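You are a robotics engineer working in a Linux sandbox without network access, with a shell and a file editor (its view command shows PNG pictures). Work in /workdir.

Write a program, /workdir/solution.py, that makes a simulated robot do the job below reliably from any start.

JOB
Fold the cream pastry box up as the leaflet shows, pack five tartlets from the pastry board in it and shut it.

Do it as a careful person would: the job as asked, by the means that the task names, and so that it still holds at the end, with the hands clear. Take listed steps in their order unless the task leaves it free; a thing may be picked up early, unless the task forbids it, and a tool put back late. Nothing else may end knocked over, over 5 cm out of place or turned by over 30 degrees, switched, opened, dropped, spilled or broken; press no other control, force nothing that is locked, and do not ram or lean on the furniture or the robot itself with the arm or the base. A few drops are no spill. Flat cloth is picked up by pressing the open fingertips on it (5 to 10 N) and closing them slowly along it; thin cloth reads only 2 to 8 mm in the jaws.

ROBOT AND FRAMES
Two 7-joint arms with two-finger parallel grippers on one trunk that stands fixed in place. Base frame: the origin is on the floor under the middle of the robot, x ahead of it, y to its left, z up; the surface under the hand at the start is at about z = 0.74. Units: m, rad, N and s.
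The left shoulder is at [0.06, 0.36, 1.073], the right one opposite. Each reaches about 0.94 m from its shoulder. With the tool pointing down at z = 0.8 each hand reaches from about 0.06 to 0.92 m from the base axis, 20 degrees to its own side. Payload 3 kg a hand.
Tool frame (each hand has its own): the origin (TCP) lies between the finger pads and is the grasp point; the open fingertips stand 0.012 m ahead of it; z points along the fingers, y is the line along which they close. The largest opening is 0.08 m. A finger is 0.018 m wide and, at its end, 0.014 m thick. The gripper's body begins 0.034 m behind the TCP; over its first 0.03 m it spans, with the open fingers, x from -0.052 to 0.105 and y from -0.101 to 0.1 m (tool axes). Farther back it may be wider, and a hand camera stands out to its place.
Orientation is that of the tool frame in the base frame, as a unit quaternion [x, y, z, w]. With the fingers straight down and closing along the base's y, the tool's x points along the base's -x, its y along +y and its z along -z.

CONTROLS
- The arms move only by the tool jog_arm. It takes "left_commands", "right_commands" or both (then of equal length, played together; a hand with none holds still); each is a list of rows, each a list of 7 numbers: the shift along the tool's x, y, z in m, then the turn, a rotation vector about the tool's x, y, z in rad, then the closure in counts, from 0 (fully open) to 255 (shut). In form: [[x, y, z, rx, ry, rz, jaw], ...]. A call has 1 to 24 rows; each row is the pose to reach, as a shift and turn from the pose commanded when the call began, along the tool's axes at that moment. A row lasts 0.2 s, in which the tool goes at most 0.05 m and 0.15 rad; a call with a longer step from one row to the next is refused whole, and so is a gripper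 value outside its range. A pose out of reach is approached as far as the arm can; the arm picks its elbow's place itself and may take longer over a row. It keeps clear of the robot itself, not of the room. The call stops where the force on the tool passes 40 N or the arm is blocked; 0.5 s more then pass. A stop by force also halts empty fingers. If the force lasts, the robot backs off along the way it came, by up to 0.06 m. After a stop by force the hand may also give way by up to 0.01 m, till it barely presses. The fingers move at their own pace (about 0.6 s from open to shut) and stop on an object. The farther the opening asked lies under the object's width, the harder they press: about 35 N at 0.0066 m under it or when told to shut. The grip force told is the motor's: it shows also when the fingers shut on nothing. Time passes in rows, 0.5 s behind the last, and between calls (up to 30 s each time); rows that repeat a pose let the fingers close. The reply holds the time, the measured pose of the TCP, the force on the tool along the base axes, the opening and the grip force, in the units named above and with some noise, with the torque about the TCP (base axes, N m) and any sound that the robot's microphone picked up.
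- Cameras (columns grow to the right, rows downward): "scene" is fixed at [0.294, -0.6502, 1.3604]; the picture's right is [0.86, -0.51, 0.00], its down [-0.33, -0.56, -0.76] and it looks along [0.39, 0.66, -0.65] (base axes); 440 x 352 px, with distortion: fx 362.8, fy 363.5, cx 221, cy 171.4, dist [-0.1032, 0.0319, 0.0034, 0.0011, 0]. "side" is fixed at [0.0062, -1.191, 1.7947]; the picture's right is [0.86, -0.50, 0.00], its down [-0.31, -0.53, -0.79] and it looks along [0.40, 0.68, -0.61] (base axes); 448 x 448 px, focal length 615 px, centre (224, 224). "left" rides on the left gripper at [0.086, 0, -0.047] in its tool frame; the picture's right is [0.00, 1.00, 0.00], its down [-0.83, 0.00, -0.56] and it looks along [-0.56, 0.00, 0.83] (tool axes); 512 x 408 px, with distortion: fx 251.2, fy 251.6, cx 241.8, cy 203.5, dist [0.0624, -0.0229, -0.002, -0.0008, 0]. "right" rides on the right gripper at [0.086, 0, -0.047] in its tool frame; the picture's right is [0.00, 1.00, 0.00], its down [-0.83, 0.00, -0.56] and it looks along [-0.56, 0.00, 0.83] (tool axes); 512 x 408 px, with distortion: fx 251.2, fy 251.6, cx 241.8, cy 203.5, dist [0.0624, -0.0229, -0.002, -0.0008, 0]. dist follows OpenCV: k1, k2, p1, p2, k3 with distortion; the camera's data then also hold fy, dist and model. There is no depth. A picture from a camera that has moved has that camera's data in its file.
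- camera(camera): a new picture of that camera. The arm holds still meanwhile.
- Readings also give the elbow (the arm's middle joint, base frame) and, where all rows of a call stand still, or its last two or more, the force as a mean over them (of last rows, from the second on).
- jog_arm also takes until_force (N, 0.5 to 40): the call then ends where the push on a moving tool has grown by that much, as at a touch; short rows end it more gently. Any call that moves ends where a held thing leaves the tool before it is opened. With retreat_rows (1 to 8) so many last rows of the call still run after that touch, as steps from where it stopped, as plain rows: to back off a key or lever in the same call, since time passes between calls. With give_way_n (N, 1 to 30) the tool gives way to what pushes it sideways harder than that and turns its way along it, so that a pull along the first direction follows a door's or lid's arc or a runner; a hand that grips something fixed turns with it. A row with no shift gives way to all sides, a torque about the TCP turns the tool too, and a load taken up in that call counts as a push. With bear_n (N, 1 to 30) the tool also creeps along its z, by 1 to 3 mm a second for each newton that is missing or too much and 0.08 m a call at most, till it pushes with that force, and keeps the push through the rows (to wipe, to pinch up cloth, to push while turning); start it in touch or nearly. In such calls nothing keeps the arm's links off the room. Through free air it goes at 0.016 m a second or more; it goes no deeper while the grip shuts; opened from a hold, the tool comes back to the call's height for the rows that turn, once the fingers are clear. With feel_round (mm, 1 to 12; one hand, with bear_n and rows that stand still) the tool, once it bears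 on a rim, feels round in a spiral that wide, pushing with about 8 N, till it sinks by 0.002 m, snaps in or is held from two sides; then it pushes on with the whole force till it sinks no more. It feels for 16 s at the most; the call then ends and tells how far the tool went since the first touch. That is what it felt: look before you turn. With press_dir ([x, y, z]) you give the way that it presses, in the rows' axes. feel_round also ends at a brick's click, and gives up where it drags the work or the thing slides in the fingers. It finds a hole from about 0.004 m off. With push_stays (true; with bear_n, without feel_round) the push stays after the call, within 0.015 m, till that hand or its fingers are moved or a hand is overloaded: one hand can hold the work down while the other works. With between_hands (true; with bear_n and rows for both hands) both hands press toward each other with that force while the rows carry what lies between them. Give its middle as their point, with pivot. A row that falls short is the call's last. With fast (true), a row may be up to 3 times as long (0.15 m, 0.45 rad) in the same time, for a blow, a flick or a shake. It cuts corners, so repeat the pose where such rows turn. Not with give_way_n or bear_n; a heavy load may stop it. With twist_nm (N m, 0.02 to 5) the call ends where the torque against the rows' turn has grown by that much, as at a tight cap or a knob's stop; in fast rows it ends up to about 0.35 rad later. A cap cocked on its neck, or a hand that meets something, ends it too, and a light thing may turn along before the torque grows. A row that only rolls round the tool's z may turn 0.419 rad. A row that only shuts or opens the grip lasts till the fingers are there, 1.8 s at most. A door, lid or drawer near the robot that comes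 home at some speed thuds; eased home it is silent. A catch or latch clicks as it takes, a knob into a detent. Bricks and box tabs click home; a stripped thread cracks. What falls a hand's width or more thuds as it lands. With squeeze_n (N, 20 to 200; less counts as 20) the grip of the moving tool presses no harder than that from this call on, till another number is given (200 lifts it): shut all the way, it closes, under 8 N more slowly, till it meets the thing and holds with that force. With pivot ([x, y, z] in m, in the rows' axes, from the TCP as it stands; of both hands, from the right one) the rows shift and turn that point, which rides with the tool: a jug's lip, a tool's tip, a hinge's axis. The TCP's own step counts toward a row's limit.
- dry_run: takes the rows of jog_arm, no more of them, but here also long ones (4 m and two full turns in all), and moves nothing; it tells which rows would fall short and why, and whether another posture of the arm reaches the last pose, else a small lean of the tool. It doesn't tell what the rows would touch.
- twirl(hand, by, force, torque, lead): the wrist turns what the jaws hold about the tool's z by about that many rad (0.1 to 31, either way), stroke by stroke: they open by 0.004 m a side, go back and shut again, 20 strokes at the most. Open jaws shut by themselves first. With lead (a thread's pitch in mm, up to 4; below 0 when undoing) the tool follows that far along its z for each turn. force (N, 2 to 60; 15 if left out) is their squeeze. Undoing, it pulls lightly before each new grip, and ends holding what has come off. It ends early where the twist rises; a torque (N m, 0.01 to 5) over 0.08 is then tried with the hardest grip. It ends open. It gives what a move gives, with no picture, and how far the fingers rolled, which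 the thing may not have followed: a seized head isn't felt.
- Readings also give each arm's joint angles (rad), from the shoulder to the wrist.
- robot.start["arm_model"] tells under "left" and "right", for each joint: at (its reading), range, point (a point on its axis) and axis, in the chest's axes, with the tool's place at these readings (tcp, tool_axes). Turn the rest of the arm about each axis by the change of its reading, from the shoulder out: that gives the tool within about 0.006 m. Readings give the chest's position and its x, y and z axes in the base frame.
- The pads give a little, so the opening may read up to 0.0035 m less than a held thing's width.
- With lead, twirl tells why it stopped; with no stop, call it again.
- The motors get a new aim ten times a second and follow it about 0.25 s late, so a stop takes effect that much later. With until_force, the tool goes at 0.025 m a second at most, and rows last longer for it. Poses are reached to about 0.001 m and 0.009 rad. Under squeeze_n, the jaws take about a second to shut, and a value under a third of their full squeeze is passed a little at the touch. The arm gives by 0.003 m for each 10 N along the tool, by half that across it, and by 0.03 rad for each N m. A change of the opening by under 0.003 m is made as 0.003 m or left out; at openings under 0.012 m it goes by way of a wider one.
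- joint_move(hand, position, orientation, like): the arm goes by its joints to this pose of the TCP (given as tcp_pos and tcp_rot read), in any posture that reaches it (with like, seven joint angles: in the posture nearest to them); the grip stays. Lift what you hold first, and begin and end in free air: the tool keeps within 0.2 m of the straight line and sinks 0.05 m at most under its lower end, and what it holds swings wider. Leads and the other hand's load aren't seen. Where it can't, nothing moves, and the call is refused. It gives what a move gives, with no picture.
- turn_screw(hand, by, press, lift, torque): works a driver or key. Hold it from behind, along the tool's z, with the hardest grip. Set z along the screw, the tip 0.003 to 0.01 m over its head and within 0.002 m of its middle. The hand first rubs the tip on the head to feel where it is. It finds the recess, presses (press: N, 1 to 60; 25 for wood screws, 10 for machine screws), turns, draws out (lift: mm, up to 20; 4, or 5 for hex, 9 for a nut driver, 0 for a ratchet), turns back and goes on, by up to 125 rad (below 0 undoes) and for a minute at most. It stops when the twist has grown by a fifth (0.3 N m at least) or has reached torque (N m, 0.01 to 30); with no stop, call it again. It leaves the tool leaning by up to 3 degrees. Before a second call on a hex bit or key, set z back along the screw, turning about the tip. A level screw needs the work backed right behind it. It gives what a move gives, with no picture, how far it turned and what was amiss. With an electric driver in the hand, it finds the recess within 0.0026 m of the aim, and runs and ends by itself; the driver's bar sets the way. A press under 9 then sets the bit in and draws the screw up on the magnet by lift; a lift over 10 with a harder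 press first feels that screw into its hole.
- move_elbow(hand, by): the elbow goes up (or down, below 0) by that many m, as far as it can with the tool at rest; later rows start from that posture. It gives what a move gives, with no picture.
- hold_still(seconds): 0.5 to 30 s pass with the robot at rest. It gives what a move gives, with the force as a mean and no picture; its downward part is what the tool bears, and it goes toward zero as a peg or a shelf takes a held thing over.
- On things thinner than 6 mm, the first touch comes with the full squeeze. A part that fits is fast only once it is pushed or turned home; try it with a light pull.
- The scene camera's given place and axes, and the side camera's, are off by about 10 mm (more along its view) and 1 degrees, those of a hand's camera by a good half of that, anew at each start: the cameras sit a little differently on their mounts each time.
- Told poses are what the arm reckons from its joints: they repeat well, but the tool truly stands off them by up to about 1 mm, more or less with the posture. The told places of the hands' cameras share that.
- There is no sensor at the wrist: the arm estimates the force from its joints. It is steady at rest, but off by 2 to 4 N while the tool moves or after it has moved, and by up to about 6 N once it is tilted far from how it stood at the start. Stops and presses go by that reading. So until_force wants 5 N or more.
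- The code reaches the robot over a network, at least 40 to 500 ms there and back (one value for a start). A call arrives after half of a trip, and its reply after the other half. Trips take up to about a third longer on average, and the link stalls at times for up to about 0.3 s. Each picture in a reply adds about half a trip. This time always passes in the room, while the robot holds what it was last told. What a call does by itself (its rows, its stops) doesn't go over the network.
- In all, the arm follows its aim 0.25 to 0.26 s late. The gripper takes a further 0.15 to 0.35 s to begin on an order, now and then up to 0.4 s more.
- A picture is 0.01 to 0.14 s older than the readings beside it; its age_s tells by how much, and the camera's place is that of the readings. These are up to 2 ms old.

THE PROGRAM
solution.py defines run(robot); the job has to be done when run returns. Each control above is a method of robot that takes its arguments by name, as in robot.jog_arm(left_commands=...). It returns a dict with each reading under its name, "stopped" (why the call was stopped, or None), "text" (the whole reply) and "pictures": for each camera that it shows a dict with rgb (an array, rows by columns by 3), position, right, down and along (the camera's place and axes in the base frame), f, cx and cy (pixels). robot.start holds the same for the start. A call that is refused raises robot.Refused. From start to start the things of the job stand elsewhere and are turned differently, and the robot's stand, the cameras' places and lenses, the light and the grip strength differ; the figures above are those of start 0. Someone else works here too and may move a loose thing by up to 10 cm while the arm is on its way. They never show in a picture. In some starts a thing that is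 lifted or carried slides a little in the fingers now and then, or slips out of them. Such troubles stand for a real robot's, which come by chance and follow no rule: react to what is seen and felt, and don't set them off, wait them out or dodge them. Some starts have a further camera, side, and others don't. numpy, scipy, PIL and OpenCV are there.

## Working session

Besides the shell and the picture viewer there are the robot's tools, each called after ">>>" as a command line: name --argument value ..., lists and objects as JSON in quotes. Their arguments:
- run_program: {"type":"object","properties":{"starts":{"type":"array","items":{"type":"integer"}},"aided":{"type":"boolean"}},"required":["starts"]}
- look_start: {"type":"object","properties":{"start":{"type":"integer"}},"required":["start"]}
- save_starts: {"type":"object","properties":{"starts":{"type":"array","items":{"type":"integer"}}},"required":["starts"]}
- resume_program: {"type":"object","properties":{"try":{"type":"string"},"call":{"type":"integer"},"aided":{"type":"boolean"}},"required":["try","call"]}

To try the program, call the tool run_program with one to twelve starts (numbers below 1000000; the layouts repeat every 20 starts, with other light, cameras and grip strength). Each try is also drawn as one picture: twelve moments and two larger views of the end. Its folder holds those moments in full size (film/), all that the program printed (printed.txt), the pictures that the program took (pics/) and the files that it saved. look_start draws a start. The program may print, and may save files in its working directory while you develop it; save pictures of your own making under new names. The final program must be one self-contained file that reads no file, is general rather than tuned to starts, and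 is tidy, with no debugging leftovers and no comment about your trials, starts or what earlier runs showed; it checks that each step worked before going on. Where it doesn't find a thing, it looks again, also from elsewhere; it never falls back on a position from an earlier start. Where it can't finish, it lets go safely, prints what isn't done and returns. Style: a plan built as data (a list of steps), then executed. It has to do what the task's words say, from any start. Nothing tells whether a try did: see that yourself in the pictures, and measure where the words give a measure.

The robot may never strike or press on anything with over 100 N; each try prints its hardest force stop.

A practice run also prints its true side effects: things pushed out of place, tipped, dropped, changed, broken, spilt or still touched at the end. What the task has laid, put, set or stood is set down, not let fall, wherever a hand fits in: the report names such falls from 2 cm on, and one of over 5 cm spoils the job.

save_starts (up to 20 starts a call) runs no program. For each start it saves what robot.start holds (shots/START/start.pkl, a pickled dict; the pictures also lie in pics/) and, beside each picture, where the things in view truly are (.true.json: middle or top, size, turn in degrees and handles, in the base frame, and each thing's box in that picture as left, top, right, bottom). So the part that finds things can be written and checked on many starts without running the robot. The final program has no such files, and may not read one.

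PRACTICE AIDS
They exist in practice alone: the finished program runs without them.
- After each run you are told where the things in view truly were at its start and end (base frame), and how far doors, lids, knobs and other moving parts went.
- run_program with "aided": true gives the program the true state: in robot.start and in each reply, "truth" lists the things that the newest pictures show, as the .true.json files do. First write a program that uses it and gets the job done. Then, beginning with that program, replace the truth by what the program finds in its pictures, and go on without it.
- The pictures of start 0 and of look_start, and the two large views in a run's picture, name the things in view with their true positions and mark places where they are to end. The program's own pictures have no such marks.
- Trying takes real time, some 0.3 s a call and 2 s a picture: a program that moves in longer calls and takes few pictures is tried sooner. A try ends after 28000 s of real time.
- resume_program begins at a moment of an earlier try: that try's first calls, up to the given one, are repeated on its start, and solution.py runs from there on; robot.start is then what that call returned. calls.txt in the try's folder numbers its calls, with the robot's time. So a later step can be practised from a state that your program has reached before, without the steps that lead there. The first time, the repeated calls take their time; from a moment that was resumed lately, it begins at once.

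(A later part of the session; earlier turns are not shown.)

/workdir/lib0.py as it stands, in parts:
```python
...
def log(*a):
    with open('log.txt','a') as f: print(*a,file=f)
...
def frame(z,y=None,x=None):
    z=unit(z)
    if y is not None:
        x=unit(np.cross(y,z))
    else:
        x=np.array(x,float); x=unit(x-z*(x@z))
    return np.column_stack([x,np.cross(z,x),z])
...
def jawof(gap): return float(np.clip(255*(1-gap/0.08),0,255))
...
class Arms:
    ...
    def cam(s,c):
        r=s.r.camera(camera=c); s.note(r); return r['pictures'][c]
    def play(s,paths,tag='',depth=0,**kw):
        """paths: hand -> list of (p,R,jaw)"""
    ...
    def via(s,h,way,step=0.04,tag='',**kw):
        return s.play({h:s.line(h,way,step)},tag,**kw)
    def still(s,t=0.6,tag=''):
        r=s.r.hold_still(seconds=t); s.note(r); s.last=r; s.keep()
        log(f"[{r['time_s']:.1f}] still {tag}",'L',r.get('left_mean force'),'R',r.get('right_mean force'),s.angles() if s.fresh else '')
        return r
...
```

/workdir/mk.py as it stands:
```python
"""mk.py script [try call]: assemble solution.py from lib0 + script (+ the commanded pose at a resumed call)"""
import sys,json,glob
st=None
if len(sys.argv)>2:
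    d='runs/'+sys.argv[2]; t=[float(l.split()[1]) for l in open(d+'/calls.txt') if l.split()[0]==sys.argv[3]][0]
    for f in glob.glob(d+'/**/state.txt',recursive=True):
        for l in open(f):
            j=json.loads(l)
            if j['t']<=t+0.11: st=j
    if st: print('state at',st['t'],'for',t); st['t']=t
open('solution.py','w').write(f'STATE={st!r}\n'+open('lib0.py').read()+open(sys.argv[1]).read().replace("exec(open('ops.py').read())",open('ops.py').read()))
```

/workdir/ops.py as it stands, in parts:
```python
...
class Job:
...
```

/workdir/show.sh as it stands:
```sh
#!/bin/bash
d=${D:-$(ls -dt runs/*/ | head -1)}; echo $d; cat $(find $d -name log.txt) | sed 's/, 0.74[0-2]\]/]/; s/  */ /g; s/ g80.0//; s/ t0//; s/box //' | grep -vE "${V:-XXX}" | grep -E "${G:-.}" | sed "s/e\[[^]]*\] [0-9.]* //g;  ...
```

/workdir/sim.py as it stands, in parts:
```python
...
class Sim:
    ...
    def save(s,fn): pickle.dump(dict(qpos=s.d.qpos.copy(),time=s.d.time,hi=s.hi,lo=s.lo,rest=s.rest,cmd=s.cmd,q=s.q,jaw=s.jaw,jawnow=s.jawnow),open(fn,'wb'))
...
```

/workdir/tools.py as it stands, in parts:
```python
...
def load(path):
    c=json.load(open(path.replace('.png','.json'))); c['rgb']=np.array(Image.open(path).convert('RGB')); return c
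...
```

>>> resume_program --try "045_start0" --call 144 --aided true

```text
start 0: the program ran to its end; ended at 479 s after 57 calls; force stops 0; side effects: none; picture: runs/048_start0/film.png
truly, at the start (base frame, m): cream pastry box middle [0.665, -0.058, 0.741], turned 169.0 degrees; tartlet middle [0.637, 0.191, 0.761], turned -83.0 degrees; cream pastry box inside top [0.665, -0.059, 0.743], turned 169.0 degrees; tartlet middle [0.717, 0.164, 0.761], turned -58.0 degrees; tartlet middle [0.557, 0.217, 0.761], turned -108.0 degrees; tartlet middle [0.702, 0.253, 0.761], turned -8.0 degrees; tartlet middle [0.622, 0.28, 0.761], turned -33.0 degrees; cream pastry box back wall middle [0.646, -0.154, 0.741], turned to -0.0 degrees (shut 90.0, open 0.0); cream pastry box right back ear middle [0.528, -0.131, 0.741], turned to 0.0 degrees (shut 90.0, open 0.0); cream pastry box right lid wing middle [0.52, -0.228, 0.741], turned to 0.0 degrees (shut 90.0, open 0.0); cream pastry box lid middle [0.629, -0.246, 0.741], turned to 0.0 degrees (shut 90.0, open 0.0); cream pastry box right side middle [0.546, -0.035, 0.741], turned to 0.0 degrees (shut 90.0, open 0.0); cream pastry box lid flap middle [0.612, -0.333, 0.741], turned to 0.0 degrees (shut 90.0, open 0.0); cream pastry box left back ear middle [0.765, -0.176, 0.741], turned to 0.0 degrees (shut 90.0, open 0.0); cream pastry box left lid wing middle [0.736, -0.269, 0.741], turned to 0.0 degrees (shut 90.0, open 0.0); cream pastry box left side middle [0.783, -0.081, 0.741], turned to 0.0 degrees (shut 90.0, open 0.0)
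truly, at the end (base frame, m): cream pastry box middle [0.565, 0.256, 0.794], turned 178.0 degrees; tartlet middle [0.722, 0.217, 0.761], turned -46.0 degrees; cream pastry box lid flap middle [0.557, 0.028, 0.849], turned to 52.7 degrees (shut 90.0, open 0.0); cream pastry box lid middle [0.56, 0.088, 0.792], turned to 31.1 degrees (shut 90.0, open 0.0); cream pastry box left lid wing middle [0.652, 0.092, 0.81], turned to 89.7 degrees (shut 90.0, open 0.0); cream pastry box left back ear middle [0.632, 0.181, 0.776], turned to 90.0 degrees (shut 90.0, open 0.0); cream pastry box back wall middle [0.563, 0.17, 0.754], turned to 34.8 degrees (shut 90.0, open 0.0); cream pastry box right lid wing middle [0.468, 0.098, 0.808], turned to 89.7 degrees (shut 90.0, open 0.0); cream pastry box right back ear middle [0.493, 0.186, 0.775], turned to 90.1 degrees (shut 90.0, open 0.0); cream pastry box left side middle [0.661, 0.239, 0.815], turned to 89.9 degrees (shut 90.0, open 0.0); cream pastry box wall top middle [0.566, 0.289, 0.873], turned to 86.9 degrees (shut 90.0, open 0.0); cream pastry box right side middle [0.468, 0.246, 0.814], turned to 89.7 degrees (shut 90.0, open 0.0); cream pastry box inner wall middle [0.566, 0.298, 0.852], turned to 92.2 degrees (shut 90.0, open 0.0); cream pastry box front wall middle [0.567, 0.305, 0.855], turned to 89.4 degrees (shut 90.0, open 0.0); cream pastry box left front ear middle [0.634, 0.3, 0.853], turned to 89.6 degrees (shut 90.0, open 0.0); pastry board middle [0.642, 0.266, 0.746], turned -95.0 degrees
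truly, parts that move: cream pastry box back wall turns from 90 (shut) to 0 (open) degrees: -0 at the start, -0.3 to 42.9 on the way, 34.8 at the end; cream pastry box right back ear turns from 90 (shut) to 0 (open) degrees: 0 at the start, -1.3 to 153.9 on the way, 90.1 at the end; cream pastry box right lid wing turns from 90 (shut) to 0 (open) degrees: 0 at the start, 0 to 152.7 on the way, 89.7 at the end; cream pastry box lid turns from 90 (shut) to 0 (open) degrees: 0 at the start, -0.2 to 42.5 on the way, 31.1 at the end; cream pastry box right side turns from 90 (shut) to 0 (open) degrees: 0 at the start, 0 to 90.3 on the way, 89.7 at the end; cream pastry box lid flap turns from 90 (shut) to 0 (open) degrees: 0 at the start, 0 to 93.9 on the way, 52.7 at the end; cream pastry box left back ear turns from 90 (shut) to 0 (open) degrees: 0 at the start, -1.2 to 156.7 on the way, 90 at the end; cream pastry box left lid wing turns from 90 (shut) to 0 (open) degrees: 0 at the start, 0 to 152.7 on the way, 89.7 at the end
```

```bash
cd /workdir && H="[LR]S|[LR][BF]E|FW|IW|WT" W=200 ./show.sh
```

```text
runs/048_start0/
state restored
[350.4] to wing l: F[-1. -1.5 0. ] g79.5 r: F[-0.1 1.4 0.6] | [0.591, -0.1] -180.0 BW=4 LBE=91 LS=90 lid=6 RBE=91 RS=90
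[352.2] under r: F[ 0.8 -1.2 1.6] | [0.591, -0.099] 179.0 BW=5 LBE=91 LS=90 lid=6 RBE=91 RS=90
[354.9] catch l: F[-5.1 2.3 15.3] g79.8 | [0.591, -0.1, 0.75] 179.0 t6 BW=5 LBE=91 LLW=14 LS=90 lid=6 RBE=91 RS=90
[358.3] wing up r: F[4.1 0.4 1.5] | [0.592, -0.102, 0.758] 179.0 t10 BW=5 LBE=91 LLW=84 LS=90 lid=5 RBE=91 RS=90
[360.7] wing over r: F[-0.6 1. 6. ] | [0.592, -0.102, 0.758] 179.0 t10 BW=5 LBE=91 LLW=152 LS=90 lid=5 RBE=91 RS=90
[367.3] still L [-2.19, 0.86, 9.73] R [-0.85, 0.92, 5.62] [0.592, -0.102, 0.758] 179.0 t10 BW=5 LBE=91 LLW=153 LS=90 lid=5 RBE=91 RS=90
[369.2] off r: F[0. 2.8 1.6] | [0.592, -0.102, 0.758] 179.0 t10 BW=5 LBE=91 LLW=90 LS=90 lid=5 RBE=91 RS=90
[371.0] lift l: F[-1.9 -0.4 -0.6] g79.5 | [0.592, -0.1] 179.0 BW=5 LBE=91 LLW=90 LS=90 lid=6 RBE=91 RS=90
[373.9] to wing l: F[-2.3 2.4 2.4] g79.5 r: F[0.4 0.1 0.4] | [0.592, -0.1] 179.0 BW=5 LBE=91 LLW=90 LS=90 lid=6 RBE=91 RS=90
[375.8] under r: F[-1.9 0. 1.9] | [0.592, -0.099] 180.0 BW=5 LBE=91 LLW=90 LS=90 lid=6 RBE=91 RS=90
[378.4] catch l: F[-1.5 1.3 13.5] g79.8 | [0.592, -0.1, 0.749] 180.0 t5 BW=5 LBE=91 LLW=90 LS=90 lid=5 RBE=91 RLW=11 RS=90
[381.8] wing up r: F[-4.5 -0.3 -1.4] | [0.593, -0.1, 0.754] -180.0 t8 BW=5 LBE=91 LLW=90 LS=90 lid=4 RBE=91 RLW=81 RS=90
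[384.3] wing over r: F[-0.8 -0.3 6.3] | [0.593, -0.1, 0.757] -180.0 t9 BW=5 LBE=91 LLW=90 LS=90 lid=4 RBE=91 RLW=152 RS=90
[390.9] still L [3.11, -1.56, 9.51] R [-0.48, -0.15, 5.97] [0.593, -0.1, 0.757] -180.0 t9 BW=5 LBE=91 LLW=90 LS=90 lid=4 RBE=91 RLW=153 RS=90
[392.7] off r: F[-0.4 0. 1.3] | [0.593, -0.1, 0.757] -180.0 t9 BW=5 LBE=91 LLW=90 LS=90 lid=4 RBE=91 RLW=90 RS=90
[394.6] lift l: F[-0.9 0. 0.8] g79.5 | [0.592, -0.099] 180.0 BW=5 LBE=91 LLW=90 LS=90 lid=6 RBE=91 RLW=90 RS=90
[396.9] to flap l: F[-0.6 -0.2 -0.7] g79.5 r: F[0.7 0.1 0.8] g11.9 | [0.592, -0.099] 180.0 BW=5 LBE=91 LLW=90 LS=90 lid=6 RBE=91 RLW=90 RS=90
[399.4] under r: F[0.2 0.6 0.6] g11.9 | [0.592, -0.099] 180.0 BW=5 LBE=91 LLW=90 LS=90 lid=6 RBE=91 RLW=90 RS=90
[402.2] catch l: F[-6.2 6.3 14.2] g79.5 | [0.592, -0.099, 0.75] -180.0 t6 BW=5 LBE=91 LLW=90 LS=90 lid=5 LF=21 RBE=91 RLW=90 RS=90
[405.2] flap up r: F[-0.1 -0.5 0.8] g11.9 | [0.59, -0.097, 0.757] -179.0 t10 BW=6 LBE=91 LLW=90 LS=90 lid=4 LF=93 RBE=91 RLW=90 RS=90
[409.9] still L [-1.62, 3.87, 8.23] R [-0.08, -0.36, 0.75] [0.59, -0.097, 0.757] -179.0 t10 BW=6 LBE=91 LLW=90 LS=90 lid=4 LF=94 RBE=91 RLW=90 RS=90
[411.7] off r: F[-0.7 2.6 -0.2] g11.9 | [0.59, -0.097, 0.757] -179.0 t10 BW=6 LBE=91 LLW=90 LS=90 lid=4 LF=52 RBE=91 RLW=90 RS=90
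[413.5] lift l: F[-0.8 -0.2 -0.2] g79.5 | [0.59, -0.096] -179.0 BW=6 LBE=91 LLW=90 LS=90 lid=6 LF=52 RBE=91 RLW=90 RS=90
[416.2] to lid l: F[-2.2 -1.4 -1.1] g79.5 r: F[-0.2 1.7 2. ] | [0.59, -0.096] -179.0 FW=89 IW=92 LFE=90 LS=90 lid=6 LF=52 RFE=90 RS=90 WT=87
[418.0] hold l: F[-9.4 0.8 21.6] g79.8 | [0.59, -0.096] -179.0 FW=90 IW=92 LFE=90 LS=90 lid=6 LF=52 RFE=90 RS=90 WT=87
[421.0] under r: F[-1.3 2.2 0.7] | [0.59, -0.096] -179.0 FW=90 IW=92 LFE=90 LLW=90 LS=90 lid=7 LF=53 RFE=90 WT=87
[424.9] lid up r: F[-0.4 1.2 -0.5] | [0.59, -0.096] -179.0 FW=90 IW=92 LFE=90 LLW=90 LS=90 lid=25 LF=53 RFE=90 WT=87
[426.5] lid over r: F[0.5 1.1 1.3] | [0.59, -0.096] -179.0 FW=90 IW=92 LFE=90 LLW=90 lid=29 LF=53 RFE=90 RLW=90 WT=87
[428.7] leave l: F[-0.1 0.2 -0.1] g79.5 | [0.584, 0.061] 178.0 FW=89 IW=92 LFE=90 LLW=90 LS=90 lid=13 LF=52 RFE=90 WT=87
[432.6] wings in r: F[-1.6 0.5 6.4] | [0.583, 0.072] 178.0 BW=35 FW=89 IW=92 LBE=90 LLW=90 LS=90 lid=37 LF=81 WT=87
[436.6] on flap l: F[0.4 0.8 1.5] g79.5 | [0.583, 0.072] 178.0 BW=35 FW=89 IW=92 LFE=90 LLW=90 lid=38 LF=81 RFE=90 WT=87
[440.0] block r: F[-0.3 0. 1. ] | [0.567, 0.237, 0.791] 175.0 t39 BW=37 IW=92 LBE=90 LLW=90 LS=90 lid=42 LF=54 RBE=90 RLW=90 WT=87
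[441.1] flap63,75 l: F[ 1.3 1. -0.3] g79.5 | [0.566, 0.237, 0.79] 175.0 t39 BW=37 IW=92 LBE=90 LLW=90 LS=90 lid=42 LF=54 RBE=90 RLW=90 WT=87
[442.1] flap63,90 l: F[-2.1 1.8 -2.3] g79.5 | [0.566, 0.237, 0.79] 175.0 t39 BW=37 IW=92 LBE=90 LLW=90 LS=90 lid=42 LF=54 RBE=90 RLW=90 WT=87
[442.9] flap63,100 l: F[-0.6 0. -1.2] g79.5 | [0.566, 0.237, 0.79] 175.0 t39 BW=37 IW=92 LBE=90 LLW=90 LS=90 lid=42 LF=54 RBE=90 RLW=90 WT=87
[443.8] flap64,108 l: F[-0.6 0.2 0.5] g79.5 | [0.566, 0.237, 0.79] 175.0 t39 BW=37 IW=92 LBE=90 LLW=90 LS=90 lid=42 LF=54 RBE=90 RLW=90 WT=87
[444.8] flap67,116 l: F[-0.5 1.7 0.9] g79.5 | [0.566, 0.237, 0.789] 175.0 t38 BW=37 IW=92 LBE=90 LLW=90 LS=90 lid=42 LF=54 RBE=90 RLW=90 WT=87
[445.8] flap70,116 l: F[-1.1 2.2 -0.1] g79.5 | [0.566, 0.237, 0.789] 175.0 t38 BW=37 LBE=90 LLW=90 LS=90 lid=42 LF=54 RBE=90 RLW=90 RS=90 WT=87
[446.9] flap73,116 l: F[-0.3 -0.2 1.2] g79.5 | [0.566, 0.237, 0.789] 175.0 t38 BW=37 LBE=90 LLW=90 LS=90 lid=42 LF=54 RBE=90 RLW=90 RS=90 WT=87
[447.9] flap76,114 l: F[1.8 1.2 0.1] g79.5 | [0.566, 0.237, 0.788] 176.0 t38 BW=37 LBE=90 LLW=90 LS=90 lid=42 LF=54 RBE=90 RLW=90 RS=90 WT=87
[449.1] flap79.5,108 l: F[-1.3 0.8 -0.4] g79.5 | [0.566, 0.237, 0.788] 176.0 t37 BW=37 LBE=90 LLW=90 LS=90 lid=41 LF=54 RBE=90 RLW=90 RS=90 WT=87
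[450.0] free l: F[-1.3 0.1 0.3] g79.5 | [0.566, 0.237, 0.788] 176.0 t37 BW=37 LBE=90 LLW=90 LS=90 lid=41 LF=54 RBE=90 RLW=90 RS=90 WT=87
[450.8] free l: F[-0.3 1.6 0.3] g79.5 | [0.566, 0.238, 0.788] 176.0 t37 BW=37 LBE=90 LLW=90 LS=90 lid=40 LF=54 RBE=90 RLW=90 RS=90 WT=87
[451.9] free l: F[ 0.4 -1.2 -1. ] g79.5 | [0.565, 0.249, 0.792] 178.0 t34 BW=36 LBE=90 LLW=90 LS=90 lid=33 LF=53 RBE=90 RLW=90 RS=90 WT=87
[453.7] free l: F[-1.3 1.5 -1. ] g79.5 | [0.565, 0.256, 0.794] 178.0 t33 BW=35 LBE=90 LLW=90 LS=90 lid=31 LF=53 RBE=90 RLW=90 RS=90 WT=87
[455.5] free l: F[-0.7 2.8 0.6] g79.5 | [0.565, 0.256, 0.794] 178.0 t33 BW=35 LBE=90 LLW=90 LS=90 lid=31 LF=53 RBE=90 RLW=90 RS=90 WT=87
[457.3] press90 l: F[-1.2 1. -1.7] g79.5 | [0.565, 0.256, 0.794] 178.0 t33 BW=35 LBE=90 LLW=90 LS=90 lid=31 LF=53 RBE=90 RLW=90 RS=90 WT=87
[458.8] press75 l: F[0.5 0. 1.6] g79.5 | [0.565, 0.256, 0.794] 178.0 t33 BW=35 LBE=90 LLW=90 LS=90 lid=31 LF=53 RBE=90 RLW=90 RS=90 WT=87
[460.2] press62 l: F[-0.4 0.5 1. ] g79.5 | [0.565, 0.256, 0.794] 178.0 t33 BW=35 LBE=90 LLW=90 LS=90 lid=31 LF=53 RBE=90 RLW=90 RS=90
[461.4] press54 l: F[-1. 1.8 0.7] g79.5 | [0.565, 0.256, 0.794] 178.0 t33 BW=35 LBE=90 LLW=90 LS=90 lid=31 LF=53 RBE=90 RLW=90 RS=90
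[462.3] press51 l: F[-0.4 0.7 1.8] g79.5 | [0.565, 0.256, 0.794] 178.0 t33 BW=35 LBE=90 LLW=90 LS=90 lid=31 LF=53 RBE=90 RLW=90 RS=90
[463.1] press49 l: F[0.2 1.7 0.8] g79.5 | [0.565, 0.256, 0.794] 178.0 t33 BW=35 LBE=90 LLW=90 LS=90 lid=31 LF=53 RBE=90 RLW=90 RS=90
[467.7] still L [0.03, 1.59, 0.65] R [-0.76, 1.67, 0.59] [0.565, 0.256, 0.794] 178.0 t33 BW=35 LBE=90 LLW=90 LS=90 lid=31 LF=53 RBE=90 RLW=90 RS=90
[470.2] off l: F[-1.7 0. 0.4] g79.5 r: F[-1. -0.3 0.4] | [0.565, 0.256, 0.794] 178.0 t33 BW=35 LBE=90 LLW=90 LS=90 lid=31 LF=53 RBE=90 RLW=90 RS=90 WT=87
[478.8] still L [-1.89, -0.07, 0.68] R [-1.2, -0.16, 0.59] [0.565, 0.256, 0.794] 178.0 t33 BW=35 LBE=90 LLW=90 LS=90 lid=31 LF=53 RBE=90 RLW=90 RS=90 WT=87
```

```bash
cd /workdir
grep -n "flap up\|under\|catch\|wing over" runs/048_start0/log.txt | cut -c1-110; grep -n "41[0-6]\.\|40[0-9]\." runs/048_start0/calls.txt
cat > e8.py <<'E'
exec(open('ops.py').read())
def run(robot):
    s=Job(robot); A=s.A; h='left'
    T=[t['centre'] for t in A.r.camera(camera='side')['truth'] if t['name']=='tartlet']; log(T)
    R=frame(-Z,x=[0,1,0])
    A.via(h,[((0.60,0.16,0.93),R,0)]); A.cam('left')
    for t,g in zip(sorted(T,key=lambda t:t[1]),(50,49,48,46.5,45)):
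        p=np.array([t[0],t[1],0.752+0.004+0.012]); j=jawof(0.064)
        A.via(h,[(p+Z*0.06,R,j)],tag='over'); 
        if g==50: A.cam('left')
        A.via(h,[(p,R,j)],step=0.015,tag='down')
        A.play({h:[(p,R,jawof(v/1000)) for v in(g+4,g+4,g+4,g,g,g,g)]},'grip'); log('GRIP',g,A.last['left_finger_gap'],A.last['left_gripper_force'])
        A.via(h,[(p+Z*0.015,)],step=0.008,tag='up'); r=A.still(1); log('GRIP',g,r['left_finger_gap'],r['left_gripper_force'],r['left_mean force'],[t['centre'] for t in A.r.camera(camera='left')['truth'] if t['name']=='tartlet'])
        A.via(h,[(p,)],step=0.005,tag='down'); A.via(h,[(p,R,j)]*3+[(p+Z*0.06,R,j)],step=0.02,tag='off')
    A.via(h,[((0.60,0.16,0.93),R,0)]); A.cam('left')
E
python3 mk.py e8.py
```

```text
3:[352.2] under r: e[ 0.1 -0.1  1.9] 0.1 F[ 0.8 -1.2  1.6] g80.0  | box [0.591, -0.099, 0.741] 179.0 t0 BW=5 L
4:[354.9] catch l: e[-0.5 -0.8  7.3] 0.1 F[-5.1  2.3 15.3] g79.8  | box [0.591, -0.1, 0.75] 179.0 t6 BW=5 LBE=
6:[360.7] wing over r: e[0.5 0.7 3.4] 0.7 F[-0.6  1.   6. ] g80.0  | box [0.592, -0.102, 0.758] 179.0 t10 BW=5
11:[375.8] under r: e[-0.3 -0.   0.5] 0.3 F[-1.9  0.   1.9] g80.0  | box [0.592, -0.099, 0.741] 180.0 t0 BW=5 
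12:[378.4] catch l: e[ 0.5 -0.7  7.6] 0.2 F[-1.5  1.3 13.5] g79.8  | box [0.592, -0.1, 0.749] 180.0 t5 BW=5 LB
14:[384.3] wing over r: e[0.8 0.2 3.5] 0.2 F[-0.8 -0.3  6.3] g80.0  | box [0.593, -0.1, 0.757] -180.0 t9 BW=5 
19:[399.4] under r: e[-0.2 -0.1  1.5] 0.5 F[0.2 0.6 0.6] g11.9  | box [0.592, -0.099, 0.741] 180.0 t0 BW=5 LBE
20:[402.2] catch l: e[ 0.3 -0.5  8.7] 0.1 F[-6.2  6.3 14.2] g79.5  | box [0.592, -0.099, 0.75] -180.0 t6 BW=5 
21:[405.2] flap up r: e[ 0.6 -0.4  1.9] 0.7 F[-0.1 -0.5  0.8] g11.9  | box [0.59, -0.097, 0.757] -179.0 t10 BW
27:[421.0] under r: e[-0.  -0.1  1.8] 0.4 F[-1.3  2.2  0.7] g80.0  | box [0.59, -0.096, 0.741] -179.0 t0 FW=90
163:163 402.2 s jog_arm
164:164 405.2 s jog_arm
165:165 409.9 s hold_still
166:166 411.7 s jog_arm
167:167 413.5 s jog_arm
168:168 416.2 s jog_arm
```

>>> run_program --starts '[0]' --aided true

```text
start 0: the program ran to its end; ended at 69 s after 49 calls; force stops 0; side effects: none; picture: runs/049_start0/film.png
truly, at the start (base frame, m): cream pastry box middle [0.665, -0.058, 0.741], turned 169.0 degrees; tartlet middle [0.637, 0.191, 0.761], turned -83.0 degrees; cream pastry box inside top [0.665, -0.059, 0.743], turned 169.0 degrees; tartlet middle [0.717, 0.164, 0.761], turned -58.0 degrees; tartlet middle [0.557, 0.217, 0.761], turned -108.0 degrees; tartlet middle [0.702, 0.253, 0.761], turned -8.0 degrees; tartlet middle [0.622, 0.28, 0.761], turned -33.0 degrees; cream pastry box back wall middle [0.646, -0.154, 0.741], turned to -0.0 degrees (shut 90.0, open 0.0); cream pastry box right back ear middle [0.528, -0.131, 0.741], turned to 0.0 degrees (shut 90.0, open 0.0); cream pastry box right lid wing middle [0.52, -0.228, 0.741], turned to 0.0 degrees (shut 90.0, open 0.0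); cream pastry box lid middle [0.629, -0.246, 0.741], turned to 0.0 degrees (shut 90.0, open 0.0); cream pastry box right side middle [0.546, -0.035, 0.741], turned to 0.0 degrees (shut 90.0, open 0.0); cream pastry box lid flap middle [0.612, -0.333, 0.741], turned to 0.0 degrees (shut 90.0, open 0.0); cream pastry box left back ear middle [0.765, -0.176, 0.741], turned to 0.0 degrees (shut 90.0, open 0.0); cream pastry box left lid wing middle [0.736, -0.269, 0.741], turned to 0.0 degrees (shut 90.0, open 0.0); cream pastry box left side middle [0.783, -0.081, 0.741], turned to 0.0 degrees (shut 90.0, open 0.0)
truly, at the end (base frame, m): cream pastry box middle [0.665, -0.058, 0.741], turned 169.0 degrees; tartlet middle [0.638, 0.19, 0.761], turned -83.0 degrees; cream pastry box inside top [0.665, -0.059, 0.743], turned 169.0 degrees; tartlet middle [0.718, 0.164, 0.761], turned -58.0 degrees; tartlet middle [0.557, 0.217, 0.761], turned -108.0 degrees; tartlet middle [0.702, 0.253, 0.761], turned -9.0 degrees; tartlet middle [0.622, 0.28, 0.761], turned -34.0 degrees; pastry board middle [0.65, 0.229, 0.746], turned -108.0 degrees; cream pastry box right front ear middle [0.565, 0.063, 0.741], turned to -0.0 degrees (shut 90.0, open 0.0); cream pastry box inner wall middle [0.694, 0.092, 0.741], turned to 0.0 degrees (shut 90.0, open 0.0); cream pastry box wall top middle [0.689, 0.066, 0.741], turned to -0.0 degrees (shut 90.0, open 0.0); cream pastry box front wall middle [0.683, 0.039, 0.741], turned to -0.0 degrees (shut 90.0, open 0.0); cream pastry box right side middle [0.546, -0.035, 0.741], turned to 0.0 degrees (shut 90.0, open 0.0); cream pastry box back wall middle [0.646, -0.154, 0.741], turned to -0.0 degrees (shut 90.0, open 0.0); cream pastry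 box right back ear middle [0.528, -0.131, 0.741], turned to 0.0 degrees (shut 90.0, open 0.0); cream pastry box right lid wing middle [0.52, -0.228, 0.741], turned to 0.0 degrees (shut 90.0, open 0.0)
truly, parts that move: cream pastry box back wall turns from 90 (shut) to 0 (open) degrees: -0 at the start, -0 to -0 on the way, -0 at the end; cream pastry box right back ear turns from 90 (shut) to 0 (open) degrees: 0 at the start, 0 to 0 on the way, 0 at the end; cream pastry box right lid wing turns from 90 (shut) to 0 (open) degrees: 0 at the start, 0 to 0 on the way, 0 at the end; cream pastry box lid turns from 90 (shut) to 0 (open) degrees: 0 at the start, 0 to 0 on the way, 0 at the end; cream pastry box right side turns from 90 (shut) to 0 (open) degrees: 0 at the start, 0 to 0 on the way, 0 at the end; cream pastry box lid flap turns from 90 (shut) to 0 (open) degrees: 0 at the start, 0 to 0 on the way, 0 at the end; cream pastry box left back ear turns from 90 (shut) to 0 (open) degrees: 0 at the start, 0 to 0 on the way, 0 at the end; cream pastry box left lid wing turns from 90 (shut) to 0 (open) degrees: 0 at the start, 0 to 0 on the way, 0 at the end
```

```bash
cd /workdir && grep "GRIP\|stop" runs/049_start0/log.txt | cut -c1-250; ls runs/049_start0/pics
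```

```text
GRIP 50 0.0499 0.2
GRIP 50 0.0499 0.1 [0.34, -0.02, -0.98] [[0.637, 0.191, 0.761], [0.717, 0.164, 0.761], [0.557, 0.217, 0.761], [0.702, 0.253, 0.761], [0.622, 0.28, 0.761]]
GRIP 49 0.049 0.6
GRIP 49 0.049 0.4 [-0.12, 0.89, -0.58] [[0.637, 0.191, 0.776], [0.718, 0.164, 0.761], [0.557, 0.217, 0.761], [0.702, 0.253, 0.761], [0.622, 0.28, 0.761]]
[33.2] grip l: e[-0.1 -0.5 -0.3] 0.2 F[1.2 0.4 1.4] g45.5  | box [0.665, -0.058, 0.741] 169.0 t0  stopped in row 6 (left hand): the held thing left the tool
GRIP 48 0.0478 0.1
GRIP 48 0.0481 0.7 [0.96, -0.32, 0.41] [[0.638, 0.19, 0.761], [0.718, 0.164, 0.761], [0.557, 0.217, 0.777], [0.702, 0.253, 0.761], [0.622, 0.28, 0.761]]
[47.5] grip l: e[ 0.2 -0.1  0.4] 0.2 F[ 0.5  1.4 -0.2] g46.4  | box [0.665, -0.058, 0.741] 169.0 t0  stopped in row 7 (left hand): the held thing left the tool
GRIP 46.5 0.0464 1.3
GRIP 46.5 0.0464 1.2 [0.57, 0.85, -0.76] [[0.638, 0.19, 0.761], [0.718, 0.164, 0.761], [0.557, 0.217, 0.761], [0.702, 0.253, 0.776], [0.622, 0.28, 0.761]]
[60.0] grip l: e[-0.4  0.   0. ] 0.2 F[-0.5  0.9  1.8] g44.9  | box [0.665, -0.058, 0.741] 169.0 t0  stopped in row 7 (left hand): the held thing left the tool
GRIP 45 0.0452 1.5
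GRIP 45 0.0452 2.0 [0.46, 1.37, -2.14] [[0.638, 0.19, 0.761], [0.718, 0.164, 0.761], [0.557, 0.217, 0.761], [0.702, 0.253, 0.761], [0.622, 0.279, 0.776]]
000_left.json
000_left.png
000_right.json
000_right.png
000_scene.json
000_scene.png
000_side.json
000_side.png
001_side.json
001_side.png
003_left.json
003_left.png
005_left.json
005_left.png
012_left.json
012_left.png
022_left.json
022_left.png
033_left.json
033_left.png
045_left.json
045_left.png
056_left.json
056_left.png
061_left.json
061_left.png
```

```bash
cd /workdir && python3 -c "
from PIL import Image
import numpy as np
ims=[Image.open(f'runs/049_start0/pics/{n}_left.png') for n in('003','005','022','056')]
o=Image.new('RGB',(1024,816))
for i,m in enumerate(ims): o.paste(m,(512*(i%2),408*(i//2)))
o.save('tmp/a.png')"; grep -n "grip" runs/049_start0/log.txt | cut -c1-100
```

```text
5:[9.0] grip l: e[ 0.2 -0.6 -0.1] 0.2 F[-0.3  0.2 -0.1] g49.9  | box [0.665, -0.058, 0.741] 169.0 t0
14:[21.0] grip l: e[ 0.1 -0.5 -0.1] 0.2 F[-0.1  0.8  0. ] g49.0  | box [0.665, -0.058, 0.741] 169.0 
23:[33.2] grip l: e[-0.1 -0.5 -0.3] 0.2 F[1.2 0.4 1.4] g45.5  | box [0.665, -0.058, 0.741] 169.0 t0 
24:[35.2] grip+ l: e[-0.1 -0.5 -0.3] 0.2 F[1.2 0.5 1.3] g47.8  | box [0.665, -0.058, 0.741] 169.0 t0
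33:[47.5] grip l: e[ 0.2 -0.1  0.4] 0.2 F[ 0.5  1.4 -0.2] g46.4  | box [0.665, -0.058, 0.741] 169.0 
34:[48.6] grip+ l: e[ 0.2 -0.1  0.4] 0.2 F[ 0.3  1.6 -0.7] g46.4  | box [0.665, -0.058, 0.741] 169.0
43:[60.0] grip l: e[-0.4  0.   0. ] 0.2 F[-0.5  0.9  1.8] g44.9  | box [0.665, -0.058, 0.741] 169.0 
44:[61.1] grip+ l: e[-0.4  0.   0. ] 0.2 F[-0.7  0.8  2. ] g45.2  | box [0.665, -0.058, 0.741] 169.0
```

View /workdir/tmp/a.png

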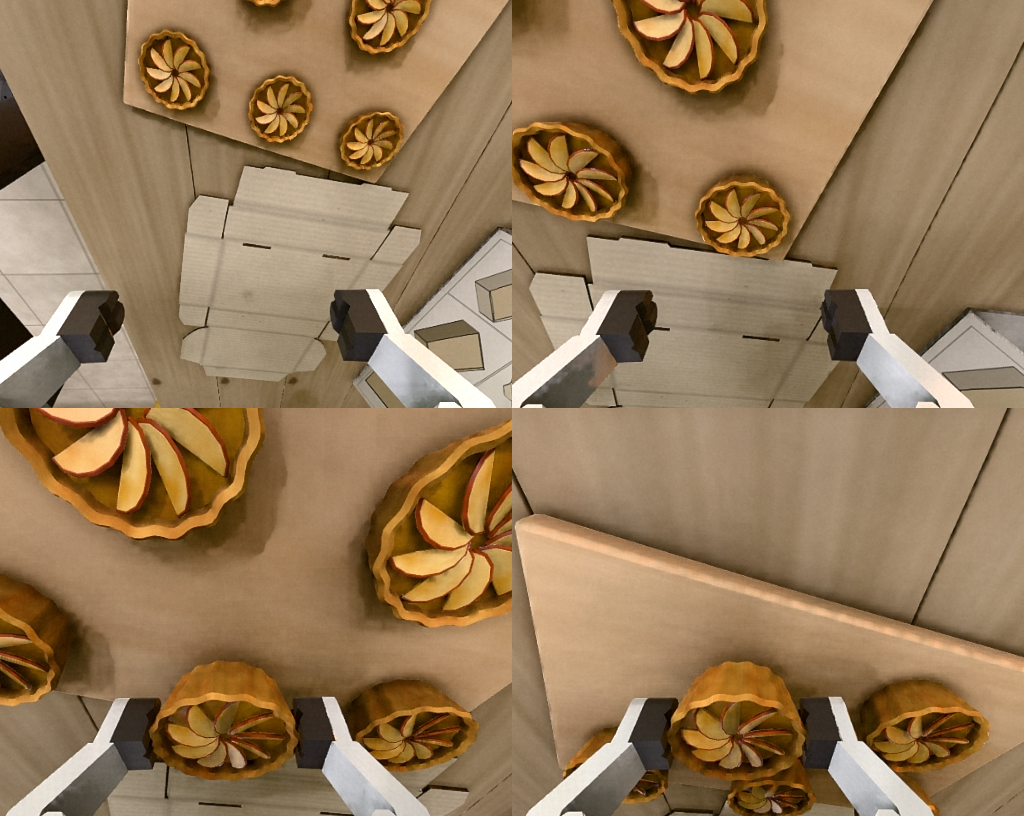

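```bash
cd /workdir
python3 - <<'E'
import json,glob,numpy as np,pickle
for n in range(20):
    T={};B=None;bd=None
    for f in glob.glob(f'shots/{n}/pics/*.true.json'):
        for t in json.load(open(f))['things']:
            if t['name']=='tartlet': T[tuple(t['centre'])]=1
            if t['name']=='cream pastry box': B=t
            if t['name']=='pastry board': bd=t
    T=np.array(list(T)); d=np.linalg.norm(T[:,:2]-[0.06,0.36],axis=1)
    st=pickle.load(open(f'shots/{n}/start.pkl','rb'))
    print(n,len(T),'far',d.max().round(3),'xmax',T[:,0].max(),'ymin',T[:,1].min(),'z',set(T[:,2].tolist()),'box',B and (B['centre'],B['yaw']),'board',bd and (bd['centre'][:2],bd['yaw']),list(st['pictures']),np.round(st['left_tcp_pos'],2),np.round(st['right_tcp_pos'],2),st['chest position'])
E
```

```text
0 5 far 0.686 xmax 0.717 ymin 0.164 z {0.761} box ([0.665, -0.058, 0.741], 169.0) board None ['scene', 'right', 'left', 'side'] [0.55 0.37 1.08] [ 0.59 -0.16  1.02] [0.0001, -0.0001, 1.0731]
1 5 far 0.671 xmax 0.704 ymin 0.171 z {0.761} box ([0.592, -0.176, 0.741], 169.0) board ([0.642, 0.241], -113.0) ['scene', 'right', 'left', 'side'] [0.59 0.35 1.01] [ 0.51 -0.15  1.03] [-0.0, -0.0, 1.0732]
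2 5 far 0.687 xmax 0.743 ymin 0.203 z {0.761} box ([0.658, -0.16, 0.741], -180.0) board ([0.69, 0.264], 157.0) ['scene', 'right', 'left', 'side'] [0.57 0.34 1.01] [ 0.51 -0.09  1.02] [0.0001, 0.0, 1.0729]
3 5 far 0.728 xmax 0.727 ymin 0.055 z {0.761} box ([0.682, -0.168, 0.741], 178.0) board ([0.64, 0.102], -85.0) ['scene', 'right', 'left', 'side'] [0.55 0.26 1.05] [ 0.59 -0.29  1.04] [0.0001, 0.0001, 1.0728]
4 5 far 0.709 xmax 0.735 ymin 0.039 z {0.761} box ([0.68, -0.269, 0.741], 143.0) board ([0.644, 0.122], -52.0) ['scene', 'right', 'left', 'side'] [0.59 0.3  1.06] [ 0.61 -0.27  1.07] [0.0002, -0.0001, 1.0729]
5 5 far 0.745 xmax 0.805 ymin 0.234 z {0.761} box ([0.699, -0.012, 0.741], -170.0) board None ['scene', 'right', 'left', 'side'] [0.44 0.37 1.07] [ 0.61 -0.13  1.05] [-0.0, 0.0001, 1.0729]
6 5 far 0.779 xmax 0.812 ymin 0.114 z {0.761} box ([0.706, -0.226, 0.741], 119.0) board None ['scene', 'right', 'left', 'side'] [0.51 0.21 1.04] [ 0.62 -0.2   1.02] [-0.0002, -0.0001, 1.073]
7 5 far 0.644 xmax 0.639 ymin 0.059 z {0.761} box ([0.692, -0.195, 0.741], 140.0) board ([0.582, 0.14], -124.0) ['scene', 'right', 'left', 'side'] [0.56 0.29 1.04] [ 0.53 -0.22  1.05] [0.0, 0.0002, 1.0729]
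8 5 far 0.668 xmax 0.728 ymin 0.222 z {0.761} box ([0.635, -0.189, 0.741], -125.0) board ([0.662, 0.274], 109.0) ['scene', 'right', 'left', 'side'] [0.44 0.29 1.04] [ 0.52 -0.11  1.04] [0.0001, 0.0, 1.073]
9 5 far 0.773 xmax 0.813 ymin 0.133 z {0.761} box ([0.681, -0.176, 0.741], -178.0) board ([0.72, 0.187], 64.0) ['scene', 'right', 'left', 'side'] [0.55 0.24 1.08] [ 0.51 -0.13  1.02] [0.0001, -0.0001, 1.0729]
10 5 far 0.739 xmax 0.78 ymin 0.129 z {0.761} box ([0.695, -0.199, 0.741], 164.0) board ([0.736, 0.21], 176.0) ['scene', 'right', 'left', 'side'] [0.6  0.24 0.98] [ 0.65 -0.19  1.07] [0.0, -0.0, 1.0732]
11 5 far 0.746 xmax 0.777 ymin 0.109 z {0.761} box ([0.693, -0.293, 0.741], -163.0) board None ['scene', 'right', 'left', 'side'] [0.47 0.27 1.04] [ 0.51 -0.21  0.98] [0.0001, -0.0002, 1.073]
12 5 far 0.839 xmax 0.826 ymin 0.008 z {0.761} box ([0.698, -0.251, 0.741], -173.0) board None ['scene', 'right', 'left', 'side'] [0.56 0.18 1.05] [ 0.61 -0.3   1.03] [-0.0001, 0.0, 1.0728]
13 5 far 0.701 xmax 0.749 ymin 0.168 z {0.761} box ([0.631, -0.102, 0.741], 162.0) board None ['scene', 'right', 'left', 'side'] [0.55 0.38 1.  ] [ 0.59 -0.16  0.99] [-0.0002, -0.0, 1.0728]
14 5 far 0.624 xmax 0.68 ymin 0.275 z {0.761} box ([0.679, -0.044, 0.741], 176.0) board None ['scene', 'right', 'left', 'side'] [0.42 0.3  1.04] [ 0.66 -0.11  1.01] [-0.0, 0.0001, 1.073]
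15 5 far 0.763 xmax 0.819 ymin 0.197 z {0.761} box ([0.684, -0.161, 0.741], -151.0) board None ['scene', 'right', 'left', 'side'] [0.32 0.69 0.99] [ 0.55 -0.09  0.99] [0.0001, 0.0, 1.073]
16 5 far 0.706 xmax 0.731 ymin 0.127 z {0.761} box ([0.557, -0.168, 0.741], 165.0) board ([0.644, 0.173], -86.0) ['scene', 'right', 'left', 'side'] [0.56 0.34 0.97] [ 0.57 -0.19  1.02] [0.0001, 0.0001, 1.0728]
17 5 far 0.702 xmax 0.745 ymin 0.205 z {0.761} box ([0.642, -0.057, 0.741], 144.0) board None ['scene', 'right', 'left', 'side'] [0.47 0.34 1.05] [ 0.67 -0.16  1.  ] [-0.0001, 0.0, 1.073]
18 5 far 0.695 xmax 0.753 ymin 0.142 z {0.761} box ([0.638, -0.123, 0.741], -162.0) board ([0.689, 0.235], -18.0) ['scene', 'right', 'left', 'side'] [0.52 0.35 1.03] [ 0.56 -0.2   1.06] [-0.0001, -0.0, 1.073]
19 5 far 0.761 xmax 0.815 ymin 0.11 z {0.761} box ([0.678, -0.194, 0.741], 171.0) board None ['scene', 'right', 'left', 'side'] [0.35 0.67 0.98] [ 0.52 -0.15  0.98] [-0.0, -0.0001, 1.0731]
```

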